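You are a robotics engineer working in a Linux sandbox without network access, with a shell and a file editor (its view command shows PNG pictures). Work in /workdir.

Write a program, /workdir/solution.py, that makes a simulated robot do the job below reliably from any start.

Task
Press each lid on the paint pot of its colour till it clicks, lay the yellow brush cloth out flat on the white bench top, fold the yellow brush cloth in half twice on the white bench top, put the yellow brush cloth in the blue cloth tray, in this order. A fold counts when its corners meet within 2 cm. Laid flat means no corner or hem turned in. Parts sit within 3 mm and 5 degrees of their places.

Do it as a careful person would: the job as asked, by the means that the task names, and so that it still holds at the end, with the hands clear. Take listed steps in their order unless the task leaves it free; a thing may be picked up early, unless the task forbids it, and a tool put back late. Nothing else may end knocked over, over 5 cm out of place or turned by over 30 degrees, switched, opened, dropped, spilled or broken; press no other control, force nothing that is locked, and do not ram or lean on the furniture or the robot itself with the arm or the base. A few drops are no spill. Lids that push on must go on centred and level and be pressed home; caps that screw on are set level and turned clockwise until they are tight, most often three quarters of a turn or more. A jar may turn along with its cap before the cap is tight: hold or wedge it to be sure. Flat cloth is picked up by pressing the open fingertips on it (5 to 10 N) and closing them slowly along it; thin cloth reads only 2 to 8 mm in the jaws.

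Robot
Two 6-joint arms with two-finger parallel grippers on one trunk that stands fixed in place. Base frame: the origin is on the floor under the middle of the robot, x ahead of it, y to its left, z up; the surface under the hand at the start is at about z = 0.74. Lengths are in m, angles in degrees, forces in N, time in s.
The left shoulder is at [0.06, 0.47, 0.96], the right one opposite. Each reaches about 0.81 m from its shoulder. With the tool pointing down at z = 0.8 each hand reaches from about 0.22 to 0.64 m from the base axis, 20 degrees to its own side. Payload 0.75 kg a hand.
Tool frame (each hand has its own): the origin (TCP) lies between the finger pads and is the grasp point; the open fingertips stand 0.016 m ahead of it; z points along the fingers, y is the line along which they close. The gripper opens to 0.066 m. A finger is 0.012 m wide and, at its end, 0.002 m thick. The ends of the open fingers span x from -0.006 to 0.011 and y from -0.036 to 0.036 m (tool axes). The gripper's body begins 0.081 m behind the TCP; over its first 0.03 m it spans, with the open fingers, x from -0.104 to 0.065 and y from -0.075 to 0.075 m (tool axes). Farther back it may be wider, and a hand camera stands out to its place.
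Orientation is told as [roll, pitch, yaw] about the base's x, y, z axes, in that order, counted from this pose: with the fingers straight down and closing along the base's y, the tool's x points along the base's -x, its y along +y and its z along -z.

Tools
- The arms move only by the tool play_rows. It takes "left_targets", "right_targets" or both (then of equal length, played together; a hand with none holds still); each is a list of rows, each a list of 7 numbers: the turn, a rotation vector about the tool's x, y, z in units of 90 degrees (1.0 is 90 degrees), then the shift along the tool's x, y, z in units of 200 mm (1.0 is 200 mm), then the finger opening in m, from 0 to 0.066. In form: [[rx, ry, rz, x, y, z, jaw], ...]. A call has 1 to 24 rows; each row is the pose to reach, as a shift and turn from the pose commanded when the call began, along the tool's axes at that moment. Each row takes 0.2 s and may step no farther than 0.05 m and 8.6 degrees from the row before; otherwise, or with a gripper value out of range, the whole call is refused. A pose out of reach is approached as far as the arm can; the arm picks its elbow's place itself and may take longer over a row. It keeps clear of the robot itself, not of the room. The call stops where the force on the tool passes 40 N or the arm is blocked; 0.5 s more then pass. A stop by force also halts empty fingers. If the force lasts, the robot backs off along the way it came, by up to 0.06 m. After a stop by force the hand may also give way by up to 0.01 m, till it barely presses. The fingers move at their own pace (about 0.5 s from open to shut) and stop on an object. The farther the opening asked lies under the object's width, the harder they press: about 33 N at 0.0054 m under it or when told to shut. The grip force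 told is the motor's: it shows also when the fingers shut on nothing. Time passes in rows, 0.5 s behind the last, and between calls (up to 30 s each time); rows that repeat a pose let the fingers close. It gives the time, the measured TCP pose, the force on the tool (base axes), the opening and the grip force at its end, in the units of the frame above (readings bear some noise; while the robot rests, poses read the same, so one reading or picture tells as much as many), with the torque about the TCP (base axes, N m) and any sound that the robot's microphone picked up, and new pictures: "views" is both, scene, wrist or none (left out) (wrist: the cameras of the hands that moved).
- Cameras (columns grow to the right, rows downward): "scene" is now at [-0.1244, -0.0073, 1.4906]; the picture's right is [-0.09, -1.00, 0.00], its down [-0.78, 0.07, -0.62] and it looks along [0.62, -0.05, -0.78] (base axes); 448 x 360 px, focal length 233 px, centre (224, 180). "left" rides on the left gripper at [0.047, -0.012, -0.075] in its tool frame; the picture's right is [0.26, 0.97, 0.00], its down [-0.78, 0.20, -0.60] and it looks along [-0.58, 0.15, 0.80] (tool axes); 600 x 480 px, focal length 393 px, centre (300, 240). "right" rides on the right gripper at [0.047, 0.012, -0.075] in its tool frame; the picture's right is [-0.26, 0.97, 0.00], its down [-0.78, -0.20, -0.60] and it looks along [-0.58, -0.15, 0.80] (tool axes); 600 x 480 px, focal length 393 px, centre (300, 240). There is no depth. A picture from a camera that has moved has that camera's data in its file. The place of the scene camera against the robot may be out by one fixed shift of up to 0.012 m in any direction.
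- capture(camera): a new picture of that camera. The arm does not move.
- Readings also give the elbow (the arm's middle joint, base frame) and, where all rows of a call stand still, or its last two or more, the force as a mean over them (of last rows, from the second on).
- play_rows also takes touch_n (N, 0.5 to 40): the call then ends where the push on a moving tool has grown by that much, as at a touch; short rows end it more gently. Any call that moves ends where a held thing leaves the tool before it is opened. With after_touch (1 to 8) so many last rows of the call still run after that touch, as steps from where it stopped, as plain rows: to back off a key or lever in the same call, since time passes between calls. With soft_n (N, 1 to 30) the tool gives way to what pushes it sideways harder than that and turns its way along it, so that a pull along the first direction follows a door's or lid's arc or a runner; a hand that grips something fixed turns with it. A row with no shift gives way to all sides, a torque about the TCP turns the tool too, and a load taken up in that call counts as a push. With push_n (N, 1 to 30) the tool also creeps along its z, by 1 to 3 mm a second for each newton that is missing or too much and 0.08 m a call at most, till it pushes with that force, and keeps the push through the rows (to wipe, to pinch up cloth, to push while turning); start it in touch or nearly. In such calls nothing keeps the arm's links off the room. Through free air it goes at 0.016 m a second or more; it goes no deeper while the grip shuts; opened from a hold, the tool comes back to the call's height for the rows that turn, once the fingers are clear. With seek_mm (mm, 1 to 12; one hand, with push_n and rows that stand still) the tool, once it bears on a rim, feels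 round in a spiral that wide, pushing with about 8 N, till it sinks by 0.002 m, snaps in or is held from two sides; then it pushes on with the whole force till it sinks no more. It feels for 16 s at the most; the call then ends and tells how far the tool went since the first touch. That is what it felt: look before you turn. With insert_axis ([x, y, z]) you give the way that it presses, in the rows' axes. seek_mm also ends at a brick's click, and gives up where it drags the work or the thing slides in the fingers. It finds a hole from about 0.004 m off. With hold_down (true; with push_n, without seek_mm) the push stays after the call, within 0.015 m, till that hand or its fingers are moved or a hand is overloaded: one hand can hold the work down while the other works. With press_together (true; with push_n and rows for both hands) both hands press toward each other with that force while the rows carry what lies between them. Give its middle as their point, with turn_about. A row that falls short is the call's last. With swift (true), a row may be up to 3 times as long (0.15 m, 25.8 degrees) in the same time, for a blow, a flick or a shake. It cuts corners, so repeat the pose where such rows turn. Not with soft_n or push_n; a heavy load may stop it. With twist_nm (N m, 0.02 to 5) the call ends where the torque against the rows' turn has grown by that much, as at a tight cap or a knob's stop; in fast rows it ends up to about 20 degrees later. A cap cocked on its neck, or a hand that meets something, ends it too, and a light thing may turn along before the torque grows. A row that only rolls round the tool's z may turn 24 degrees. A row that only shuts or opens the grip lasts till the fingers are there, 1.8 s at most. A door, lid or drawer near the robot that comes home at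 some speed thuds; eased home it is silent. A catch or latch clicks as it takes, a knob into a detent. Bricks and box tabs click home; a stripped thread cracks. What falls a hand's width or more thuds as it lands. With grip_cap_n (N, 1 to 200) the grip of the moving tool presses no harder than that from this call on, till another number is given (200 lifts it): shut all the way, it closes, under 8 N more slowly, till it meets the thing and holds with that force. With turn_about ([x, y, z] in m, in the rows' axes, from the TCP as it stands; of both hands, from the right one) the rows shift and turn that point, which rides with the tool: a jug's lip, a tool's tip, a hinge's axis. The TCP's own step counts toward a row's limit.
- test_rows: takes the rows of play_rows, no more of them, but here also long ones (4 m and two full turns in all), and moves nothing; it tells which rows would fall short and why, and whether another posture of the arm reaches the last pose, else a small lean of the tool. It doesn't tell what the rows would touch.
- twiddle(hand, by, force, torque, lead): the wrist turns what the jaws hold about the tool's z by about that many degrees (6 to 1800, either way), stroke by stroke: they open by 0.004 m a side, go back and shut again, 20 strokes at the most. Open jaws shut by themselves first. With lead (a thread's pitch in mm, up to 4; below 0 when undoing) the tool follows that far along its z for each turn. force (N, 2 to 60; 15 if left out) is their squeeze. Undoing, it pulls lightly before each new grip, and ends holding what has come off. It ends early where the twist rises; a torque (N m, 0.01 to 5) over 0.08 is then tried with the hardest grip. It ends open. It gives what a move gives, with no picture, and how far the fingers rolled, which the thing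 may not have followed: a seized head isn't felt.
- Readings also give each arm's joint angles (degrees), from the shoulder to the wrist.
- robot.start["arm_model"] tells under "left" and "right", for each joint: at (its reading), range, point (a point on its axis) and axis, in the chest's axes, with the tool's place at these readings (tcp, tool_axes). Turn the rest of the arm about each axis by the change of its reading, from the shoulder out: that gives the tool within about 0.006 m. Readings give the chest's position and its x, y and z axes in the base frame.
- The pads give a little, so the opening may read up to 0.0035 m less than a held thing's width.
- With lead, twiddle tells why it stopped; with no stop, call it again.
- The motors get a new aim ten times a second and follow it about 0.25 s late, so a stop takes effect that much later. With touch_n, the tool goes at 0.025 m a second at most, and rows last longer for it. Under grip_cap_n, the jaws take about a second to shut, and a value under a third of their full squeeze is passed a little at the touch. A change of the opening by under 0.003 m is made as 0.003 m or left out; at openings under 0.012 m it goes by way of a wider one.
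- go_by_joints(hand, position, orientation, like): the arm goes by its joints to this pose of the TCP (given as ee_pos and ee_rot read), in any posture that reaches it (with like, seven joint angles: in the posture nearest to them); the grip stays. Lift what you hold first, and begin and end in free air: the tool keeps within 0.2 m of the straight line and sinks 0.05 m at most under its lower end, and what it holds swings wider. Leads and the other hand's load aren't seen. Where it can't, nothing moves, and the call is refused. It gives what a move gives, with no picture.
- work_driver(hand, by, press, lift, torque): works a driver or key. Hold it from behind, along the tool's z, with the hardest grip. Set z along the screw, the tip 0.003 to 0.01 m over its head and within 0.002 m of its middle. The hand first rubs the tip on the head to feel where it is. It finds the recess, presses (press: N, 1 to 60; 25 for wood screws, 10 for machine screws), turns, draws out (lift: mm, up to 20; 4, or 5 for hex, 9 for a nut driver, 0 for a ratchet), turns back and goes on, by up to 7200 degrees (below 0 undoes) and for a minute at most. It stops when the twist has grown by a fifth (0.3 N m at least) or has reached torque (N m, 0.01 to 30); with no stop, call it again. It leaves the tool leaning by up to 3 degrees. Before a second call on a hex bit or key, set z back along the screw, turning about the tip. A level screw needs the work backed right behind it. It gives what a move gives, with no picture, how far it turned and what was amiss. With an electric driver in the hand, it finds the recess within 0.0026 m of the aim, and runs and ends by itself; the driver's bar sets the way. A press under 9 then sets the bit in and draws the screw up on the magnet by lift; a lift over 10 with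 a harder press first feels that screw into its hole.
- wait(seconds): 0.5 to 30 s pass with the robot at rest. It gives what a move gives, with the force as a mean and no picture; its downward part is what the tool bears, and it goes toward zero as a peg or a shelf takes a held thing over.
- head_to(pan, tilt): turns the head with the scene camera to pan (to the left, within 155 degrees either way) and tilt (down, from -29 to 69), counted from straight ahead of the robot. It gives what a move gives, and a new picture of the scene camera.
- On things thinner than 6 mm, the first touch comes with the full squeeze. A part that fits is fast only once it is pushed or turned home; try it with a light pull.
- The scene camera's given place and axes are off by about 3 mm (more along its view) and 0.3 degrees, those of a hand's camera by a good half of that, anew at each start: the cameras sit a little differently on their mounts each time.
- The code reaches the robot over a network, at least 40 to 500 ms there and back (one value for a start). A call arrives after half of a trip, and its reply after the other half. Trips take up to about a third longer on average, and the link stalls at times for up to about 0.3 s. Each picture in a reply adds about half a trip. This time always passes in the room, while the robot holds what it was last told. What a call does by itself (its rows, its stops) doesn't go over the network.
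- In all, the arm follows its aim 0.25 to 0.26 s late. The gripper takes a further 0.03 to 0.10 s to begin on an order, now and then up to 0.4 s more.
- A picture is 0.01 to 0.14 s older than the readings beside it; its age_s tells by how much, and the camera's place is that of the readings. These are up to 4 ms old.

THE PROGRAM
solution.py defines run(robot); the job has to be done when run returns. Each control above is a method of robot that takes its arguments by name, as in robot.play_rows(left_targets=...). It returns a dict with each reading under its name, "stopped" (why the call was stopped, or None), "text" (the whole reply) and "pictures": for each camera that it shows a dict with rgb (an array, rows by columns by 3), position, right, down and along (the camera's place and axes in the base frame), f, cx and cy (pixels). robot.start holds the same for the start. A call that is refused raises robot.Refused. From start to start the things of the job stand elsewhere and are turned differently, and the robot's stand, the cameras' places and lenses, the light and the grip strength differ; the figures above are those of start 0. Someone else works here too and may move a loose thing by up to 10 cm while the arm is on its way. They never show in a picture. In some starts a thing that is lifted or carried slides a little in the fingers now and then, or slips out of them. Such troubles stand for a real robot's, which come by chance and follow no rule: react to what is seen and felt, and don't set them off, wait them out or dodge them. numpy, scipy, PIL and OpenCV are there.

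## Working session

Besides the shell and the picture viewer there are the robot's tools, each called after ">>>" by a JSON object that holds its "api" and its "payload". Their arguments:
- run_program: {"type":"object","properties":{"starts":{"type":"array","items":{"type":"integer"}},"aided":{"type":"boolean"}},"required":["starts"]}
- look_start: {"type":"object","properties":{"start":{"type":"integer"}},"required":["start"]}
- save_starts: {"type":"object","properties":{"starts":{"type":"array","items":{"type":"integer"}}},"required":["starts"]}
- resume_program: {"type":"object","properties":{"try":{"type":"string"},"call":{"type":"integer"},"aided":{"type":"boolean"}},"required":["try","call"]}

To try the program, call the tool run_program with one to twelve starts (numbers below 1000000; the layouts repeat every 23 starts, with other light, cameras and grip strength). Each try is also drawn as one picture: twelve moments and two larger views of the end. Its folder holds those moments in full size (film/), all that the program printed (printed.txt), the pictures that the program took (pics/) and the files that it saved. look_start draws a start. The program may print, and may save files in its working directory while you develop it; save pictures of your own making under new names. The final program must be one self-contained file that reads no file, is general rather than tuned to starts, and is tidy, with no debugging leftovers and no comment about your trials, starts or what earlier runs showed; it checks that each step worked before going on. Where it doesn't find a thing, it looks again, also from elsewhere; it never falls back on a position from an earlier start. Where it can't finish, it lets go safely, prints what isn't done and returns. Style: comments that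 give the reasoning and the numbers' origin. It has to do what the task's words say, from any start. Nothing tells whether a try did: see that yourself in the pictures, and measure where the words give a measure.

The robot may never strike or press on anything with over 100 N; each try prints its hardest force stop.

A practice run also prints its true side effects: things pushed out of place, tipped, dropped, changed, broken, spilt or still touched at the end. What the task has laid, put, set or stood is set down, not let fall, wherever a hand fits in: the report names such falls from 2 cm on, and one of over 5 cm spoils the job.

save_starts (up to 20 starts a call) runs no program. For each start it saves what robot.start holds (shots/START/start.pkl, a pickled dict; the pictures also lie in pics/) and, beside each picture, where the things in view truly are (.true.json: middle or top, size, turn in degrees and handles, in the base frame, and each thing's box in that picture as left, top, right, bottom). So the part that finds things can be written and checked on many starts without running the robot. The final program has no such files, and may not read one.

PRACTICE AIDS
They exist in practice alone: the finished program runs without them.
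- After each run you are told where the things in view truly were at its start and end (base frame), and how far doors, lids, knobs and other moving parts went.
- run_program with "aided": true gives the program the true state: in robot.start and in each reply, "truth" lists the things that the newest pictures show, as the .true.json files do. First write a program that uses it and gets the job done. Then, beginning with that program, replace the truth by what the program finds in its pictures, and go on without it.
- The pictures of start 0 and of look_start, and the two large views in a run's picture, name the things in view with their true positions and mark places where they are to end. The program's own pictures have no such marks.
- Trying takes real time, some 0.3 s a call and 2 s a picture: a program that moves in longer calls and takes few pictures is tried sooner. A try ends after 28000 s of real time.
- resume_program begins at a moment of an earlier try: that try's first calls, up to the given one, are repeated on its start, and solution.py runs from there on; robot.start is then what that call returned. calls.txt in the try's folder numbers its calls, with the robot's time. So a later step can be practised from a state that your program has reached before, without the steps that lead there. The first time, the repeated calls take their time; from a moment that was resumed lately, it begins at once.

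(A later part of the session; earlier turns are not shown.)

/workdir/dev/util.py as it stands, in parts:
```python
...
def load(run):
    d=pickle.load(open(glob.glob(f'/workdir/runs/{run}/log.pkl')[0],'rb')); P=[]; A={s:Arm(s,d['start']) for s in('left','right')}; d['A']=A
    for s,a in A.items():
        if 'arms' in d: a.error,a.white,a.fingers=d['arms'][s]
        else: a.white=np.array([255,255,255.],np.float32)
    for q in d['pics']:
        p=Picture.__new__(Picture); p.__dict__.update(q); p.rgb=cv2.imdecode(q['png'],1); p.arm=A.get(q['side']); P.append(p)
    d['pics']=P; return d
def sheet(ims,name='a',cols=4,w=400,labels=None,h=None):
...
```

```bash
cd /workdir && cat src/40_lids.py src/50_see.py; cat build.sh dev/proxy.py dev/trace.py dev/mkstate.py dev/util.py dev/x9.py; cat dev/lg
```

```text
# ---------------------------------------------------------------- the lids

OVER_POTS = 0.825    # fingertips this high clear the pots and the crumpled cloth
GRIP_DEPTH = 0.0075  # the fingertips reach this far down a lid's 11 mm side


def upright_to(axis):
    """The shortest rotation that takes the vertical to `axis`."""
    across = np.cross(UP, axis)
    return turn(unit(across) * np.arcsin(min(norm(across), 1.0)))


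def look_aslant(rig, arm, target, yaws, height=OVER_POTS):
    """A picture of `target` from 40 degrees off the vertical, where a lean shows well;
    looking along the first of `yaws` that the arm can."""
    for yaw in yaws:
        position, axes = target + 0.07 * UP - 0.09 * heading(yaw), tool_axes(yaw)
        if arm.can(position, axes):
            rig.travel(arm, position, axes, height, OPEN)
            return [rig.look(arm)]
    return []


def measure_lid(rig, arm, colour, guess):
    """The lid near `guess`, from two sides; None if it isn't there."""
    out = arm.outward(guess.top)
    pictures = look_aslant(rig, arm, guess.top, out + np.array([10, 40, 70, 100]))
    pictures += look_aslant(rig, arm, guess.top, out - np.array([60, 40, 90, 20]))
    lid = find_round(guess, pictures) if pictures else guess
    return lid if pictures and lid.score > GOOD_FIT and lid.may_be(colour, pictures) else None


def placing_hold(arm, pot, others):
    """The yaw for setting a lid on this pot, with the fingers clear of its neighbours, and how
    the hand has to lean from the lid's axis (about the closing line) to reach that far."""
    out = arm.outward(pot.top)
    for lean in range(0, 41, 5):
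        for yaw in sorted(out + np.arange(-100, 101, 10), key=lambda yaw: -finger_room(pot, yaw, others, 0.06)):
            hold = turn(np.radians(lean) * heading(-90))
            axes = upright_to(pot.axis) @ turn(np.radians(yaw) * UP) @ hold @ FINGERS_DOWN
            # The pot is looked at from 10 cm back, with the lid in hand.
            if all(arm.can(pot.top + up * UP - back * heading(yaw), axes) for back, up in ((-0.008, 0), (0.1, 0.04))):
                return yaw, hold
    raise GiveUp("a pot is out of reach")


def finger_room(thing, yaw, others, enough):
    """How far the open fingers round `thing` stay from the middles of the others."""
    fingers = thing.top + np.outer([-0.045, -0.03, 0.03, 0.045], heading(yaw + 90))
    return min([enough] + [norm((fingers - other.top)[:, :2]).min() for other in others
                           if norm((other.top - thing.top)[:2]) > 0.02])


def pick_lid(rig, arm, lid, hold, near_yaw, others):
    """Grip the lid, as square to its own axis as the arm can, and lift it a little.
    Returns the lid's axis in the tool's axes, or None if it isn't held."""
    choices = sorted(near_yaw + np.arange(-90, 91, 10),
                     key=lambda yaw: abs(yaw - near_yaw) * 1e-5 - finger_room(lid, yaw, others, 0.04))
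    for share, yaw in itertools.product((1, 0.5, 0), choices):
        axis = unit(UP + share * (lid.axis - UP))
        axes = upright_to(axis) @ turn(np.radians(yaw) * UP) @ hold @ FINGERS_DOWN
        if arm.can(lid.top - GRIP_DEPTH * axis, axes):
            break
    else:
        raise GiveUp("a lid is out of reach")
    rig.travel(arm, lid.top + 0.03 * axis, axes, OVER_POTS, OPEN)
    # A last look from right above: it may have been moved meanwhile.
    picture = rig.look(arm)
    lid = fit_round(centre_round(lid, [picture], 0.004), [picture], [0.004, 0.004, 0.0005, 0.02, 0.02])
    if lid.score < GOOD_FIT:
        return None
    rig.go(arm, lid.top + 0.006 * axis, jaw=0.06, speed=0.08)
    rig.settle(arm)
    rig.go(arm, lid.top - GRIP_DEPTH * axis, speed=0.04)
    # Closing 10 mm under its width gives the full squeeze.
    rig.move({arm: [Way(jaw=0.048), Way(jaw=0.035)]}, speed=0.05)
    if holds_lid(arm):
        rig.shift(arm, 0.015 * axis, speed=0.05)
    if not holds_lid(arm):
        return let_go(rig, arm)
    return unit(axes.T @ lid.axis * [1, 0, 1])   # the pads square it to the closing line


def holds_lid(arm):
    return arm.jaw < 0.04 and abs(arm.width - 2 * LID[0]) < 0.003


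def let_go(rig, arm):
    rig.move({arm: [Way(jaw=0.05), Way(jaw=0.06), Way(arm.aimed[0] - 0.02 * arm.aimed[1][:, 2])]}, speed=0.05)


def lid_in_hand(picture, gripped):
    """The held lid's top and axis, in the tool's axes from the fingertips; None if it doesn't show."""
    axis = picture.tool @ gripped
    guess = Round(LID, picture.tip + GRIP_DEPTH * axis, axis)
    lid = fit_round(centre_round(guess, [picture], 0.005), [picture], [0.004, 0.004, 0.003, 0.1, 0.1])
    if lid.score < GOOD_FIT + 0.05:
        lid = max(lid, find_round(guess, [picture]), key=lambda fit: fit.score)
    return (picture.tool.T @ (lid.top - picture.tip), picture.tool.T @ lid.axis) if lid.score > GOOD_FIT - 0.1 else None


def set_lid(rig, arm, colour, pot, yaw, hold, gripped):
    """Carry the held lid to its pot and leave it there. Returns the pot as measured, or None
    if the lid was lost or the pot wasn't where it had been."""
    axes = upright_to(pot.axis) @ turn(np.radians(yaw) * UP) @ hold @ FINGERS_DOWN
    pictures = []
    # From these places the camera sees the whole pot past the lid.
    for back, up in ((0.1, 0.04), (0.08, 0.022)):
        rig.travel(arm, pot.top + up * UP - back * heading(yaw), axes, pot.top[2] + 0.022, speed=0.1)
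        if not holds_lid(arm):
            return None
        pictures.append(rig.look(arm))
    pot = find_round(pot, pictures)
    if pot.score < GOOD_FIT or not pot.may_be(colour, pictures):
        return None
    # Aim, then look at the lid again just over the rim: it may have slid in the fingers.
    for gap in (0.008, 0.002):
        held = lid_in_hand(pictures[-1], gripped)
        if held is None or not holds_lid(arm):
            return None
        top, axis = held
        across = np.cross(axes @ axis, pot.axis)
        axes = turn(unit(across) * np.arcsin(norm(across))) @ axes
        seat = pot.top - axes @ top
        rig.go(arm, seat + (LID_HEIGHT + gap) * pot.axis, axes, speed=0.08)
        if gap > 0.005:
            pictures.append(rig.look(arm))
    rig.settle(arm, within=0.0005)
    # Stop 2 mm short of where it rests, so that it can't snap unheard between two calls.
    rig.go(arm, seat + (LID_SINK + 0.003) * pot.axis, speed=0.015)
    let_go(rig, arm)
    return pot


def press_lid(rig, arm, lid, yaw, force):
    """Press on the middle of the lid with the nearly shut fingertips, straight down, so that
    the strip doesn't slide. It is all one call, for only then is the snap reported."""
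    rig.travel(arm, lid.top + 0.012 * UP, tool_axes(yaw), lid.top[2] + 0.02, 0.014, speed=0.1)
    rig.settle(arm)
    rig.go(arm, lid.top, speed=0.03)
    rig.move({arm: [Way(push=-force * UP), Way(), Way(), Way(push=-force / 2 * UP)]})
    rig.move({arm: [Way(push=0 * UP), Way(lid.top + 0.02 * UP)]}, speed=0.04)


def lid_on_pot(rig, arm, pot, yaw):
    """The lid that lies on this pot, or None."""
    pictures = look_aslant(rig, arm, pot.top, yaw + np.array([0, 20, -20, 40, -40]))
    lid = find_round(Round(LID, pot.top + (LID_SINK + 0.003) * pot.axis, pot.axis), pictures, 0.008)
    return lid if lid.score > GOOD_FIT else None


def close_pot(rig, arm, colour, lid, pot, others):
    """One attempt. Returns whether the lid is home, and else the lid if it is known where it lies."""
    yaw, hold = placing_hold(arm, pot, others)
    lid = measure_lid(rig, arm, colour, lid)
    gripped = lid and pick_lid(rig, arm, lid, hold, yaw, others)
    if gripped is None:
        return False, None
    home = arm.aimed
    rig.heard = ""
    pot = set_lid(rig, arm, colour, pot, yaw, hold, gripped)
    if pot is None:
        if holds_lid(arm):   # put it back before looking round
            rig.travel(arm, *home, RIM_LEVEL + 0.022, speed=0.1)
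            rig.shift(arm, 0.0145 * home[1][:, 2], speed=0.03)
        let_go(rig, arm)
        return False, None
    # Such lids take about 15 N; the soft arm loses some 5 N as the lid sinks.
    for force in (28, 34, None):
        if "snap" in rig.heard:
            return True, None
        lid = lid_on_pot(rig, arm, pot, yaw)
        if lid is None or norm(np.cross(lid.top - pot.top, pot.axis)) > 0.009:
            return False, lid
        if force:
            press_lid(rig, arm, lid, yaw, force)
    # No snap was heard. If it lies level and low after two such presses, it is home all the same.
    low = (lid.top - pot.top) @ pot.axis < LID_SINK + 0.0015
    return bool(low and lid.axis @ pot.axis > np.cos(np.radians(5))), lid


def close_pots(rig):
    arm = rig.left
    lids, pots = survey(rig, arm)
    for colour in COLOURS:
        for attempt in range(6):
            if colour in lids and colour in pots:
                done, lid = close_pot(rig, arm, colour, lids[colour], pots[colour], [*lids.values(), *pots.values()])
                if done:
                    del lids[colour]
                    break
                if lid is not None:
                    lids[colour] = lid
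                    continue
            lids, found = survey(rig, arm, (0.0, -0.06, 0.04)[attempt % 3])
            pots.update(found)
        else:
            raise GiveUp(f"the {colour} lid isn't on its pot")
    park(rig, arm)


# ---------------------------------------------------------------- seeing the cloth and the room for it

PLAN = Grid(0.16, 0.86, -0.8, 0.6, 0.002)
CLOTH_LEVEL = BENCH_Z + 0.002
CAMERA = np.array([0.047, 0.0, -0.075 - TIP])   # a hand camera from the fingertips, in tool axes


def yellowness(colours):
    """0.5 to 0.6 on the cloth, 0.3 on its sheen, 0.1 to 0.27 on wood, 0 on the bench."""
    return (colours[..., :2].min(-1) - colours[..., 2]) / (colours.max(-1) + 0.03)


def blueness(colours):
    return (colours[..., 2] - colours[..., 0]) / (colours.max(-1) + 0.08)


def largest(mask):
    labels, count = ndimage.label(mask)
    return labels == 1 + np.bincount(labels.ravel())[1:].argmax() if count else mask


def cloth_pixels(picture):
    """Where a picture shows cloth, and where the black robot hides what is behind."""
    colours = blur(picture.tinted(), 1.0)
    dark = colours.max(2) < 0.2
    cloth = (yellowness(colours) > 0.35) & (colours[..., 1] > 0.62 * colours[..., 0]) & (picture.hidden() < 0.5)
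    cloth = shrink(grow(grow(shrink(cloth, 1), 1), 2), 2)
    return cloth, (picture.hidden() > 0.5) | (grow(shrink(dark, 3), 6) & ~cloth)


def vote(pictures, test, level, skip_cloth=True):
    """On the plan at this level, the share of the pictures in which test(colours) holds."""
    yes, seen = 0.0, 0.0
    for picture in pictures:
        cloth, hidden = cloth_pixels(picture)
        shows = picture.from_above(~hidden & ~grow(cloth, 4), PLAN, level) > 0.99
        shows &= unit(PLAN.everywhere(level) - picture.position)[..., 2] < -0.45
        yes = yes + shows * picture.from_above(test(blur(picture.balanced(), 1.0)), PLAN, level)
        seen = seen + shows
    return yes / np.maximum(seen, 1)


def box_round(mask):
    """Corners (x, y, z) of the smallest rectangle round the largest patch; None if that is small."""
    patch = largest(grow(shrink(mask, 4), 4))
    if patch.sum() * PLAN.step ** 2 < 0.005:
        return None
    return PLAN.points(cv2.boxPoints(cv2.minAreaRect(np.argwhere(patch)[:, ::-1].astype(np.float32))))


def filled(corners):
    cells = np.round(PLAN.cells(corners)).astype(np.int32)
    return cv2.fillPoly(np.zeros(PLAN.shape, np.uint8), [cells], 1) > 0
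#!/bin/bash
# build.sh final | build.sh dev/xN.py [more files]
cd /workdir
if [ "$1" = final ]; then cat src/*.py > solution.py; else cat src/*.py dev/proxy.py dev/state.py "$@" > solution.py; fi
cat src/*.py > dev/sol.py; python3 -m py_compile solution.py; date


# ==== development only
import pickle, time, builtins, traceback, os
class Proxy:
    def __init__(s,robot):
        s._r=robot; s.start=robot.start; s.Refused=robot.Refused; s.log=[('start',{},dict(robot.start))]; s.truth={}; s.t0=time.time(); s.n=0; s.states={}
        s._note(robot.start)
    def _note(s,r):
        s.t=r.get('t',getattr(s,'t',0))
        for t in r.get('truth') or []: s.truth[t['name']]=t
    def __getattr__(s,name):
        def call(**kw):
            s.n+=1
            if RIG: s.states[s.n-1]={a.side:(a.aim,a.command,a.jaw,a.push) for a in RIG[0].arms}
            r=getattr(s._r,name)(**kw); s._note(r); d=dict(r)
            if d.get('pictures'): d['pictures']={c:{k:v for k,v in p.items() if k!='rgb'} for c,p in d['pictures'].items()}
            s.log.append((name,kw,d))
            if 'left_ee_pos' in r:
                extra=[x for x in r['text'].split('\n') if not x.startswith(('left','right','t:','chest','head pan'))]
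                if extra: say('   >>',' | '.join(extra)[:200])
            return r
        return call
LOG=open('log.txt','w'); PX=None; PICS=[]; NOTES=[]
def fmt(a):
    if isinstance(a,np.ndarray): return np.array2string(a,precision=4,suppress_small=True,max_line_width=200).replace('\n','')
    if isinstance(a,(float,np.floating)): return '%.4g'%a
    if isinstance(a,(list,tuple)): return '['+', '.join(fmt(x) for x in a)+']'
    return str(a)
def say(*a): print('[%d %.0f/%.0f]'%(PX.n,PX.t,time.time()-PX.t0),*map(fmt,a),file=LOG,flush=True)
_look=Rig.look
def _look2(s,arm=None):
    p=_look(s,arm); p.n=PX.n; p.truth={t['name']:t for t in PX.log[-1][2].get('truth') or []}; p.tag=getattr(PX,'__dict__').get('tag',''); PICS.append(p); return p
Rig.look=_look2
def tag(t): PX.tag=t; say('##',t)
def dump():
    if RIG: PX.states[PX.n]={a.side:(a.aim,a.command,a.jaw,a.push) for a in RIG[0].arms}
    out=[]
    for p in PICS:
        d={k:v for k,v in p.__dict__.items() if k in('focal','centre','told','position','axes','joints','width','tip','tool','n','truth','tag')}
        d['png']=cv2.imencode('.png',p.rgb)[1]; d['side']=p.arm.side if p.arm else 'scene'; out.append(d)
    st={k:v for k,v in PX.start.items() if k!='pictures'}
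    pickle.dump(dict(pics=out,calls=PX.log[1:],states=PX.states,n0=PX.__dict__.get('n0',0),start=st,notes=NOTES,arms={a.side:(a.error,a.white,a.fingers) for a in RIG[0].arms} if RIG else None),open('log.pkl','wb'))
RIG=[]
_init=Rig.__init__
def _init2(s,r): _init(s,r); RIG.append(s)
Rig.__init__=_init2
def run(robot):
    global PX
    PX=Proxy(robot)
    try: main(PX)
    except Exception: say(traceback.format_exc()); print(traceback.format_exc()[-600:])
    finally: say('end'); dump()

def resumed(robot):
    """Rig for a resumed try; STATES comes from dev/mkstate.py. None when the try begins afresh."""
    if robot.start.get('t',1)==0: return None
    import base64,zlib
    r=robot._r.wait(seconds=.5); S=pickle.loads(zlib.decompress(base64.b85decode(STATES)))
    s=min(S,key=lambda s:abs(s['t']-r['t'])+1000*norm(np.array(s['pos'])-np.r_[r['left_ee_pos'],r['right_ee_pos']]))
    robot.start=s['start']; robot.n=s['n']+1; robot.n0=s['n']+1; rig=Rig(robot); rig.take(r); robot._note(r)
    for a in rig.arms:
        a.error,a.white,a.fingers=s['arms'][a.side]
        if s['state']: a.aim,a.command,a.jaw,a.push=s['state'][a.side]
        else: a.aim=a.q.copy(); rig.swing(a,a.position,a.axes)
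    say('resumed',s['run'],s['n']); return rig
def short(r):
    if isinstance(r,Round): return '<%s top %s tilt %.0f s%.2f>'%('lid' if r.shape is LID else 'pot',fmt(r.top),r.tilt,r.score)
    if isinstance(r,dict): return '{'+' '.join('%s:%s'%(getattr(k,'side',k),short(v)) for k,v in r.items())+'}'
    if isinstance(r,(tuple,list)): return '('+' '.join(short(x) for x in r[:8])+')'
    if isinstance(r,np.ndarray) and r.size>12: return 'arr'
    if isinstance(r,Arm): return r.side
    if isinstance(r,Picture): return 'pic%d'%r.n
    s=fmt(r); return '.' if s.startswith('<') else s
def trace(names,args=False):
    for name in names.split():
        def wrapf(f,name=name):
            def g(*a,**k):
                old=PX.__dict__.get('tag',''); PX.tag=name
                if args: say(name+'<-',short(a[1:]))
                r=f(*a,**k); PX.tag=old; say(name,'->',short(r)); return r
            return g
        globals()[name]=wrapf(globals()[name])
def truth_line(*names):
    try:
        RIG[0].look(); say('TRUTH',*[(n,PX.truth[n]['centre'],PX.truth[n].get('tilt')) for n in names if n in PX.truth])
    except Exception as e: say('no truth',e)
# mkstate.py run:call ... -> dev/state.py
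import sys,pickle,zlib,base64
S=[]
for a in sys.argv[1:]:
    run,n=a.split(':'); n=int(n); d=pickle.load(open(f'/workdir/runs/{run}/log.pkl','rb')); n0=d.get('n0',0)
    r=[c[2] for c in d['calls'][:n-n0] if 'left_ee_pos' in c[2]][-1]
    st={k:v for k,v in d['start'].items() if k not in('text','truth')}
    S.append(dict(run=run,n=n,t=r['t'],pos=list(r['left_ee_pos'])+list(r['right_ee_pos']),start=st,arms=d['arms'],state=d.get('states',{}).get(n)))
open('/workdir/dev/state.py','w').write('STATES=%r\n'%base64.b85encode(zlib.compress(pickle.dumps(S))))
import pickle,numpy as np,cv2,glob
from sol import *
np.set_printoptions(suppress=True,linewidth=200,precision=4)
class FakeArm:
    def __init__(s,side): s.side=side; s.sign=1 if side=='left' else -1
def load(run):
    d=pickle.load(open(glob.glob(f'/workdir/runs/{run}/log.pkl')[0],'rb')); P=[]; A={s:Arm(s,d['start']) for s in('left','right')}; d['A']=A
    for s,a in A.items():
        if 'arms' in d: a.error,a.white,a.fingers=d['arms'][s]
        else: a.white=np.array([255,255,255.],np.float32)
    for q in d['pics']:
        p=Picture.__new__(Picture); p.__dict__.update(q); p.rgb=cv2.imdecode(q['png'],1); p.arm=A.get(q['side']); P.append(p)
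    d['pics']=P; return d
def sheet(ims,name='a',cols=4,w=400,labels=None,h=None):
    T=[]; h=h or int(w*ims[0].shape[0]/ims[0].shape[1])
    for k,im in enumerate(ims):
        if im.dtype==bool: im=im*255
        im=np.clip(im,0,255).astype(np.uint8)
        if im.ndim==2: im=np.dstack([im]*3)
        im=np.ascontiguousarray(im[:,:,::-1])
        im=cv2.resize(im,(w,h),interpolation=cv2.INTER_AREA if w<im.shape[1] else cv2.INTER_CUBIC)
        cv2.putText(im,str(labels[k] if labels else k),(4,16),0,0.5,(0,0,255),2); T.append(im)
    while len(T)%cols: T.append(T[0]*0)
    cv2.imwrite(f'/workdir/dev/{name}.png',np.vstack([np.hstack(T[i:i+cols]) for i in range(0,len(T),cols)]))
def show(runs,cols=4,w=400,f=lambda p:True,name='a'):
    P=[p for r in runs.split() for p in load(r)['pics'] if p.tag and f(p)]
    sheet([p.rgb[90:290,100:350] if p.side=='scene' else p.rgb for p in P],name,cols,w,[f'{p.n} {p.tag}' for p in P])
trace('survey measure_lid placing_hold pick_lid lid_in_hand set_lid lid_on_pot press_lid close_pot')
_lg=let_go
def let_go(rig,arm):
    say('   letgo miss',(arm.position-arm.aimed[0])*1000,'F',arm.force); _lg(rig,arm)
def main(robot):
    rig=Rig(robot); calibrate(rig); say('calibrated'); close_pots(rig); print('LIDS DONE')
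#!/bin/bash
# lg run [regex] [width]
sed -e 's/ \+/ /g' -e 's/\[ /[/g' /workdir/runs/$1/log.txt | grep -E "${2:-.}" | cut -c1-${3:-170}
```

View /workdir/start0/pics/000_scene.png

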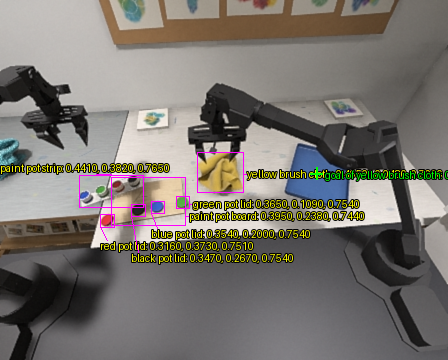

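```bash
cd /workdir && cat dev/xc.py | head -60; ls shots/0 shots/0/pics; python3 -c "
import json,glob
d=json.load(open(glob.glob('shots/0/pics/*scene.true.json')[0]))
print(json.dumps(d)[:3500])"; ls runs
```

```text
def cloth(): return PX.truth['yellow brush cloth']
def own(): return np.array(cloth()['own_corners'])
def st(t):
    c=cloth(); say(t,'own',own(),'open',c['lies_open'],'top',c['top_z'])
def comfy(arm,p,yaw,mint=0):
    for tilt in range(mint,46,5):
        for y in sorted([wrap(yaw),wrap(yaw+180)],key=lambda y:abs(wrap(y-arm.outward(p)))):
            R=tool_axes(y,tilt,arm.outward(p))
            if arm.joints_for(p,R) is not None and arm.joints_for(p+0.01*heading(arm.outward(p)),R) is not None: return R
    raise GiveUp('reach %s'%p)
def top_view(rig,arm,c,h=0.42):
    c=np.array(c); az=arm.outward(c)
    for back in np.arange(0,0.4,0.03):
        cam=at_height(c,BENCH_Z+h)-back*heading(az)
        tilt=np.degrees(np.arctan2(back,h))-33
        R=tool_axes(az-arm.sign*8,tilt,az); p=cam-R@np.array([0.047,-0.012*arm.sign,-0.075])
        if arm.joints_for(p,R) is not None: break
    rig.swing(arm,p,R); rig.wait(); return rig.look(arm)
def pinch(rig,arm,p,R,opening,force=7,z=BENCH_Z+0.001):
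    tip=at_height(p,z)-TIP*R[:,2]
    rig.swing(arm,tip+0.09*UP,R); rig.go(arm,tip+0.02*UP,jaw=opening); rig.settle(arm)
    rig.move({arm:[Way(tip),Way(push=-force*UP)]},speed=.04); say('pressed',arm.position,arm.force); rig.look(arm)
    rig.go(arm,jaw=0,speed=.04); say('closed',arm.position,arm.width); rig.look(arm)
    rig.move({arm:[Way(push=0*UP),Way(tip+0.04*UP)]},speed=.06); say('lifted',arm.position,arm.width); rig.look(arm)
shots/0:
pics
start.pkl

shots/0/pics:
000_left.json
000_left.png
000_left.true.json
000_right.json
000_right.png
000_right.true.json
000_scene.json
000_scene.png
000_scene.true.json
{"time_s": 0.0, "things": [{"name": "paint pot strip", "centre": [0.441, 0.382, 0.765], "size": [0.232, 0.05, 0.034], "yaw": -73.0, "tilt": 4, "foot_top_z": [0.74, 0.791], "box": [79, 175, 143, 207]}, {"name": "blue pot lid", "centre": [0.354, 0.2, 0.754], "size": [0.046, 0.046, 0.011], "yaw": 95.0, "tilt": 0, "foot_top_z": [0.749, 0.76], "box": [151, 201, 164, 213]}, {"name": "green pot lid", "centre": [0.365, 0.109, 0.754], "size": [0.046, 0.046, 0.011], "yaw": -119.0, "tilt": 0, "foot_top_z": [0.749, 0.76], "box": [176, 196, 189, 208]}, {"name": "red pot lid", "centre": [0.316, 0.373, 0.751], "size": [0.046, 0.046, 0.011], "yaw": 53.0, "tilt": 16, "foot_top_z": [0.737, 0.765], "box": [100, 214, 114, 227]}, {"name": "black pot lid", "centre": [0.347, 0.267, 0.754], "size": [0.046, 0.046, 0.011], "yaw": 95.0, "tilt": 0, "foot_top_z": [0.749, 0.76], "box": [131, 204, 145, 216]}, {"name": "yellow brush cloth", "centre": [0.495, -0.048, 0.763], "corners": [[0.397, -0.015, 0.764], [0.417, -0.129, 0.741], [0.566, -0.107, 0.763], [0.587, 0.026, 0.747]], "top_z": 0.812, "own_corners": [[0.417, -0.129, 0.741], [0.49, -0.067, 0.741], [0.587, 0.026, 0.747], [0.415, -0.086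, 0.757]], "lies_open": 0.22, "box": [197, 152, 243, 192]}, {"name": "white bench top", "top": [0.6, -0.23, 0.74], "size": [1.26, 0.779], "yaw": -90.0}, {"name": "cloth tray", "top": [0.457, -0.447, 0.744], "size": [0.224, 0.284], "yaw": -116.0}, {"name": "paint pot board", "centre": [0.395, 0.238, 0.744], "size": [0.26, 0.17, 0.009], "yaw": -85.0, "tilt": 0, "foot_top_z": [0.74, 0.749], "box": [111, 177, 185, 225]}]}
003_start15
004_start1
005_start1
005_start14
005_start5
006_start1
006_start14
006_start8
007_start1
007_start5
008_start5
008_start6
009_start1
009_start5
010_start5
011_start0
011_start10
011_start13
011_start14
011_start15
011_start16
011_start2
011_start20
011_start21
011_start22
011_start3
011_start8
012_start0
012_start15
012_start2
012_start22
012_start3
012_start8
013_start15
014_start0
014_start15
014_start2
014_start22
014_start8
```

```bash
cd /workdir && cat > dev/lay.py <<'E'
import json,glob,numpy as np,cv2
from util import sheet
ims=[]
def P(p): return (int((0.55-p[1])*300),int((1.0-p[0])*300))
def rect(im,c,s,yaw,col):
    a=np.radians(yaw); u=np.array([np.cos(a),np.sin(a)]); v=np.array([-u[1],u[0]])
    pts=[np.array(c[:2])+i*u*s[0]/2+j*v*s[1]/2 for i,j in((1,1),(1,-1),(-1,-1),(-1,1))]
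    cv2.fillPoly(im,[np.array([P(p) for p in pts])],col)
for k in range(23):
    T={}
    for f in glob.glob(f'/workdir/shots/{k}/pics/*.true.json'):
        for t in json.load(open(f))['things']: T[t['name']]=t
    im=np.full((260,390,3),128,np.uint8)
    t=T['white bench top']; rect(im,t['top'],t['size'],t['yaw'],(255,255,255))
    t=T['paint pot board']; rect(im,t['centre'],t['size'],t['yaw'],(210,180,130))
    t=T['paint pot strip']; rect(im,t['centre'],t['size'],t['yaw'],(200,60,60))
    t=T['cloth tray']; rect(im,t['top'],t['size'],t['yaw'],(60,90,220))
    t=T['yellow brush cloth']; cv2.fillPoly(im,[np.array([P(p) for p in t['corners']])],(240,220,0))
    for s in(1,-1):
        for r in(.598,.69): cv2.circle(im,P((0.06,0.47*s)),int(r*300),(0,150,0),1)
    ims.append(im)
    b=T['white bench top']; print(k,b['top'],b['yaw'],T['cloth tray']['top'][:2],T['cloth tray']['yaw'],[n for n in T if 'lid' not in n and n not in('white bench top','paint pot board','paint pot strip','cloth tray','yellow brush cloth')])
sheet(ims,'a',5,330)
E
cd dev && python3 lay.py
```

```text
0 [0.6, -0.23, 0.74] -90.0 [0.457, -0.447] -116.0 []
1 [0.6, -0.23, 0.74] -90.0 [0.461, -0.383] -103.0 ['blue cloth tray']
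2 [0.6, -0.23, 0.74] -90.0 [0.418, -0.507] -78.0 []
3 [0.6, -0.23, 0.74] -90.0 [0.431, -0.383] -103.0 ['blue cloth tray']
4 [0.6, -0.23, 0.74] -90.0 [0.448, -0.339] -89.0 ['blue cloth tray']
5 [0.6, -0.23, 0.74] -90.0 [0.449, -0.436] -90.0 []
6 [0.6, -0.23, 0.74] -90.0 [0.447, -0.472] -66.0 []
7 [0.6, -0.23, 0.74] -90.0 [0.453, -0.508] -111.0 []
8 [0.6, -0.23, 0.74] -90.0 [0.435, -0.346] -75.0 ['blue cloth tray']
9 [0.6, -0.23, 0.74] -90.0 [0.421, -0.414] -85.0 []
10 [0.6, -0.23, 0.74] -90.0 [0.432, -0.369] -92.0 ['blue cloth tray']
11 [0.6, -0.23, 0.74] -90.0 [0.461, -0.425] -93.0 []
12 [0.6, -0.23, 0.74] -90.0 [0.441, -0.393] -83.0 ['blue cloth tray']
13 [0.6, -0.23, 0.74] -90.0 [0.452, -0.467] -64.0 []
14 [0.6, -0.23, 0.74] -90.0 [0.419, -0.444] -104.0 []
15 [0.6, -0.23, 0.74] -90.0 [0.428, -0.404] -100.0 []
16 [0.6, -0.23, 0.74] -90.0 [0.439, -0.505] -104.0 []
17 [0.6, -0.23, 0.74] -90.0 [0.418, -0.404] -83.0 ['blue cloth tray']
18 [0.6, -0.23, 0.74] -90.0 [0.451, -0.487] -69.0 []
19 [0.6, -0.23, 0.74] -90.0 [0.448, -0.418] -80.0 []
20 [0.6, -0.18, 0.74] -90.0 [0.447, -0.302] -85.0 ['blue cloth tray']
21 [0.6, -0.23, 0.74] -90.0 [0.454, -0.452] -70.0 []
22 [0.6, -0.23, 0.74] -90.0 [0.421, -0.439] -93.0 []
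```

View /workdir/dev/a.png

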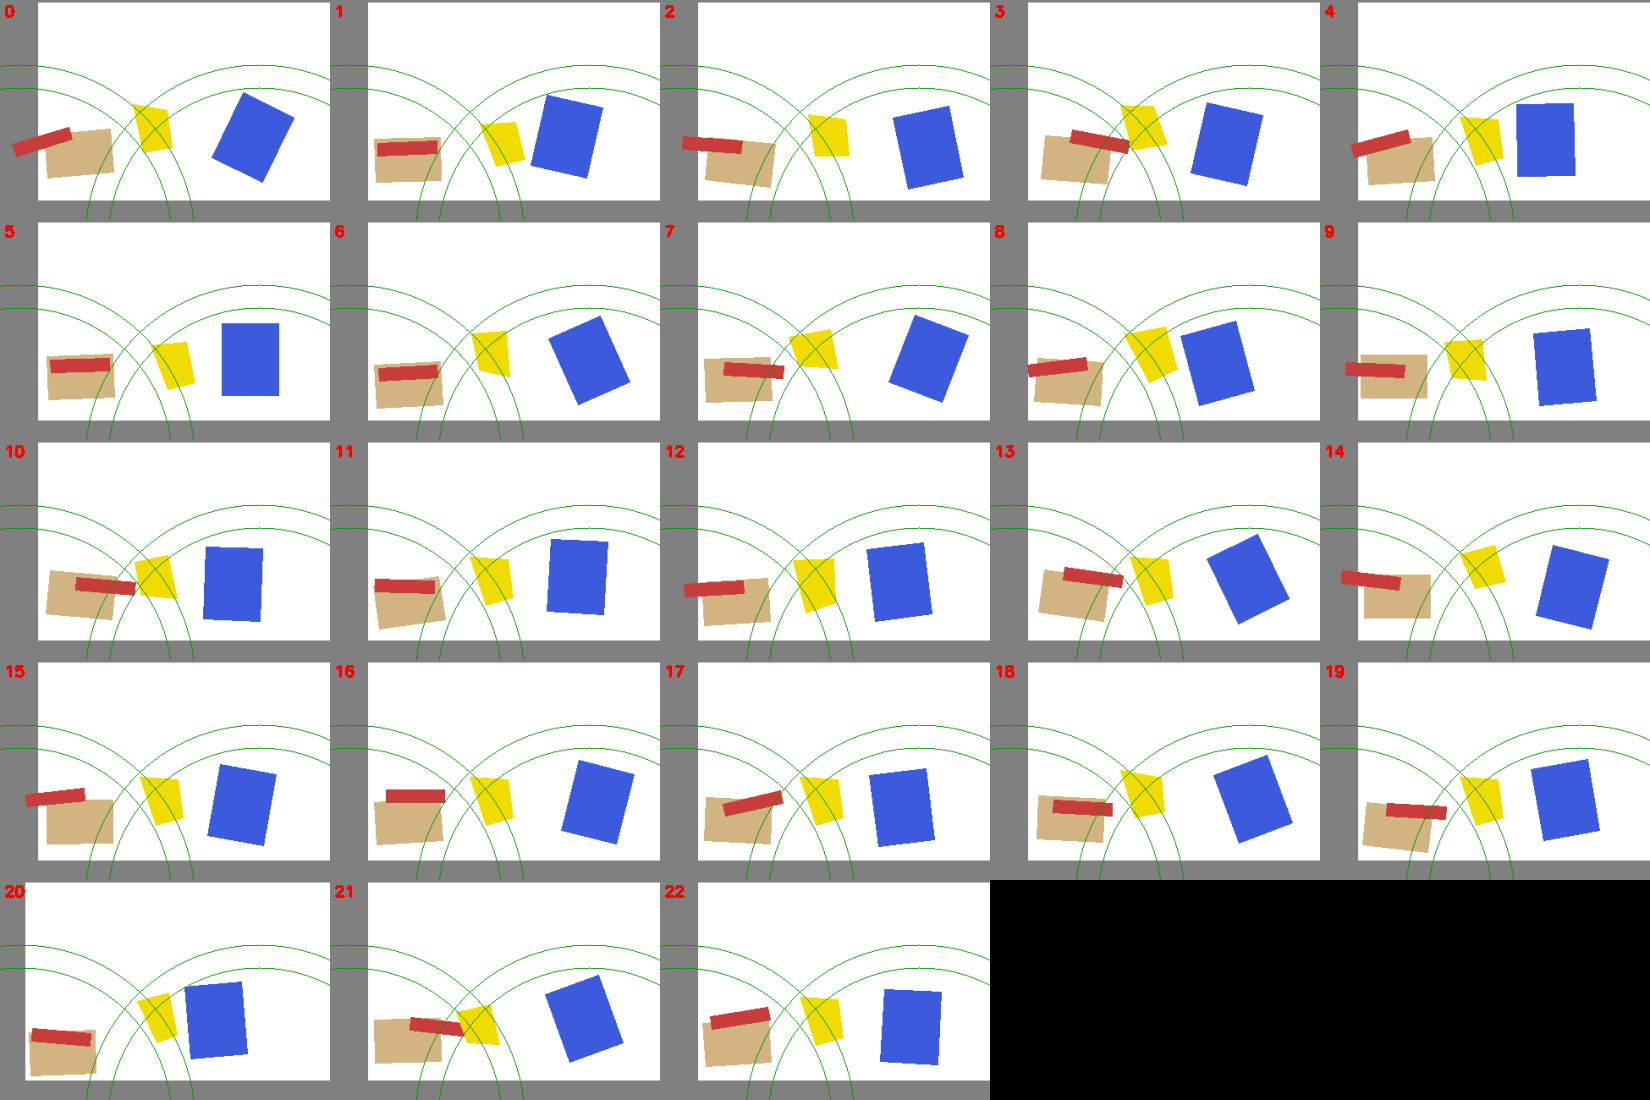

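```bash
cd /workdir && for r in 004_start1 005_start1 005_start14 006_start1 006_start8 007_start1 007_start5 008_start5; do echo $r $(ls runs/$r) $(ls runs/$r/pics | wc -l); done; sed -n 1,200p runs/006_start8/log.txt | cut -c1-220 | tail -30
```

```text
004_start1 calls.txt film film.png log.pkl pics printed.txt solution.py 12
005_start1 calls.txt film film.png log.pkl log.txt pics printed.txt solution.py 42
005_start14 calls.txt film film.png log.pkl log.txt pics printed.txt solution.py 42
006_start1 calls.txt film film.png log.pkl log.txt pics printed.txt solution.py 112
006_start8 calls.txt film film.png log.pkl log.txt pics printed.txt solution.py 112
007_start1 calls.txt film film.png log.pkl log.txt pics printed.txt solution.py 38
007_start5 calls.txt film film.png log.pkl log.txt pics printed.txt solution.py 38
008_start5 calls.txt film film.png log.pkl log.txt pics printed.txt solution.py 70
at left t 83.8 rt 73 [0.5208, 0.2376, 0.8785] [-0.9, 1.6, -56.8] F [6.2, -2.1, -1.3] w 0.0659 0.1 
at left t 86.8 rt 76 [0.4155, 0.2293, 0.9318] [-3.0, -7.7, -13.5] F [4.3, -2.8, 0.0] w 0.0659 0.0 
at left t 89.7 rt 78 [0.5089, 0.1209, 0.9301] [15.6, -23.7, -72.7] F [-4.4, 3.2, -1.4] w 0.0659 0.1 
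at left t 92.3 rt 80 [0.3141, 0.0566, 0.9053] [12.8, -12.8, -104.0] F [2.8, -3.5, -1.1] w 0.0659 0.0 
at right t 97.6 rt 84 [0.3024, -0.1603, 0.9027] [8.6, -0.5, -35.7] F [-0.7, -2.5, 0.2] w 0.0659 0.1 
at right t 101.8 rt 88 [0.4368, -0.0374, 0.9106] [-16.8, -7.9, 114.4] F [-3.9, -4.4, -0.2] w 0.0659 0.0 
at right t 105.5 rt 91 [0.328, 0.0321, 0.9255] [6.5, -5.8, 12.8] F [-0.9, -2.8, 1.0] w 0.0659 0.1 
at right t 108.6 rt 94 [0.5499, -0.3002, 0.9652] [26.8, -7.2, -56.9] F [4.8, 0.9, -0.5] w 0.0659 0.0 
at right t 113.3 rt 97 [0.3544, -0.017, 0.9252] [1.2, -0.6, 170.8] F [-4.2, -5.9, -1.6] w 0.0659 0.0 
at right t 117.4 rt 100 [0.3914, -0.0936, 0.9167] [8.6, -15.5, 19.5] F [2.9, 3.9, -0.3] w 0.0659 0.1 
at right t 120.0 rt 102 [0.2869, -0.1532, 1.0058] [6.7, -5.4, 2.9] F [2.9, 2.9, 0.3] w 0.0659 0.1 
at right t 124.2 rt 105 [0.515, -0.1727, 0.8991] [1.5, -0.1, 130.2] F [-3.4, -2.7, -0.4] w 0.0659 0.0 
at right t 128.1 rt 108 [0.4749, -0.0308, 0.9437] [15.8, -22.8, 10.7] F [5.0, 4.2, 0.2] w 0.0659 0.1 
at right t 131.4 rt 111 [0.2891, -0.1743, 0.9232] [2.0, -18.2, 46.1] F [2.8, 3.1, -0.7] w 0.0659 0.1 
at right t 134.0 rt 114 [0.3192, -0.2607, 0.9519] [8.6, -16.8, 10.9] F [2.5, 2.1, -0.5] w 0.0659 0.0 
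at right t 138.0 rt 117 [0.4741, -0.0103, 0.9697] [-7.7, -16.7, 73.3] F [-4.0, -5.3, -1.1] w 0.0659 0.1 
at right t 141.9 rt 121 [0.3723, -0.0413, 0.8971] [27.4, 5.5, -46.5] F [3.4, 3.6, -1.7] w 0.0659 0.1 
at right t 145.8 rt 125 [0.4473, -0.0413, 0.942] [-13.6, -25.2, 77.5] F [-3.5, -3.2, -1.0] w 0.0659 0.1 
at right t 148.9 rt 128 [0.2895, -0.274, 0.9682] [-2.7, -8.5, 57.9] F [2.0, 1.0, 0.1] w 0.0659 0.1 
at right t 152.8 rt 131 [0.5816, -0.2873, 0.9414] [-1.5, 0.0, -65.8] F [-6.7, -3.5, -1.2] w 0.0659 0.1 
at right t 155.9 rt 133 [0.5075, -0.2432, 0.8812] [7.2, 2.4, -81.4] F [5.1, 3.2, -1.8] w 0.0659 0.0 
at right t 161.0 rt 139 [0.3422, -0.138, 0.9292] [1.7, -0.5, 159.1] F [1.9, 4.1, -0.5] w 0.0659 0.1 
at right t 165.9 rt 142 [0.2848, -0.3023, 0.9259] [28.8, 3.3, -59.6] F [3.0, 1.5, 0.5] w 0.0659 0.1 
at right t 169.0 rt 145 [0.466, -0.2462, 0.9086] [14.7, -11.5, -23.7] F [-3.9, -2.3, 0.4] w 0.0659 0.2 
at right t 172.1 rt 149 [0.4148, -0.0794, 0.8928] [-0.5, 1.1, 19.9] F [-3.5, -5.1, -0.8] w 0.0659 0.1 
at right t 175.4 rt 152 [0.304, -0.2633, 0.9308] [-0.2, 1.5, 31.1] F [2.7, 2.0, 0.2] w 0.0659 0.1 
at right t 178.8 rt 155 [0.5563, -0.224, 0.8726] [-18.1, -3.8, 105.1] F [-3.7, -1.6, 0.1] w 0.0659 0.2 
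at right t 181.7 rt 158 [0.3221, -0.1978, 0.9172] [-8.7, 0.0, 135.7] F [3.1, 2.7, -0.6] w 0.0659 0.1 
at right t 186.3 rt 161 [0.3072, 0.0164, 0.9566] [8.6, 0.2, -28.6] F [-2.8, -5.2, -0.7] w 0.0659 0.1 
at right t 190.1 rt 164 [0.3128, -0.1645, 0.8817] [-4.3, -6.8, 81.9] F [2.2, 4.0, -0.8] w 0.0659 0.1 
```

```bash
cd /workdir && cut -c1-200 runs/008_start5/log.txt | head -40; cd dev; python3 -c "
from util import *
import glob
F=sorted(glob.glob('/workdir/runs/008_start5/pics/*.png'))[19:]
print(len(F))
ims=[cv2.imread(f)[:,:,::-1] for f in F]
sheet(ims,'a',4,400,[f[-14:] for f in F])"
```

```text
[54 70/75] ## start
[55 70/85] start own [[ 0.36  -0.217  0.749] [ 0.459 -0.159  0.741] [ 0.505 -0.061  0.741] [ 0.34  -0.154  0.746]] open 0.23 top 0.807
[58 102/99] w 0.0044
[58 102/99] ## grab
[61 109/117] ## hang
[62 109/118] hang own [[ 0.465 -0.148  1.125] [ 0.576 -0.126  1.024] [ 0.565 -0.031  1.088] [ 0.525 -0.093  1.104]] open 0.14 top 1.235
[62 109/118] tcp [ 0.5206 -0.0817  1.202 ] 0.0044
[72 134/170] ## laid
[75 138/174] laid own [[ 0.35  -0.185  0.741] [ 0.552 -0.142  0.748] [ 0.542 -0.025  0.744] [ 0.415 -0.145  0.741]] open 0.27 top 0.798
[75 138/174] ## pinch
[81 149/190] pressed [ 0.5288 -0.1316  0.7575] [-2.5 -1.8  5.6]
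[83 158/208] closed [ 0.5294 -0.1311  0.7574] 0.0056
[85 161/217] lifted [ 0.5287 -0.1331  0.7942] 0.0019
[88 169/235] ## hang
[89 169/236] hang own [[ 0.495 -0.161  0.785] [ 0.562 -0.058  1.085] [ 0.529 -0.089  1.04 ] [ 0.457 -0.131  0.774]] open 0.12 top 1.196
[89 169/236] tcp [ 0.5201 -0.0832  1.2032] 0.0019
[99 190/277] ## laid
[102 193/280] laid own [[ 0.534 -0.161  0.741] [ 0.296 -0.058  0.744] [ 0.328 -0.066  0.743] [ 0.453 -0.102  0.741]] open 0.3 top 0.784
[102 193/280] ## pinch
[106 202/289] pressed [ 0.5106 -0.1527  0.7585] [-1.5 -0.6  6.4]
[108 206/299] closed [ 0.51   -0.1507  0.7583] 0
[110 209/305] lifted [ 0.5106 -0.1531  0.7944] 0
[113 216/309] ## hang
[114 216/310] hang own [[ 0.54  -0.165  0.741] [ 0.307 -0.061  0.745] [ 0.34  -0.07   0.743] [ 0.463 -0.109  0.741]] open 0.31 top 0.784
[114 216/310] tcp [ 0.5197 -0.083   1.2096] 0
[118 224/314] Traceback (most recent call last):
  File "solution.py", line 610, in run
    try: main(PX)
         ~~~~^^^^
  File "solution.py", line 649, in main
    rig.move({a:[Way(np.array([.56,-.08,z])),Way(np.array([max(.25,.56-L*.95),-.08,.78]),tool_axes(a.outward([.25,-.08]),0))]},speed=.12)
    ~~~~~~~~^^^^^^^^^^^^^^^^^^^^^^^^^^^^^^^^^^^^^^^^^^^^^^^^^^^^^^^^^^^^^^^^^^^^^^^^^^^^^^^^^^^^^^^^^^^^^^^^^^^^^^^^^^^^^^^^^^^^^^^^^^^^^
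  File "solution.py", line 357, in move
    raise GiveUp("a pose is out of reach")
<run_path>.GiveUp: a pose is out of reach

[118 224/314] end
16
```

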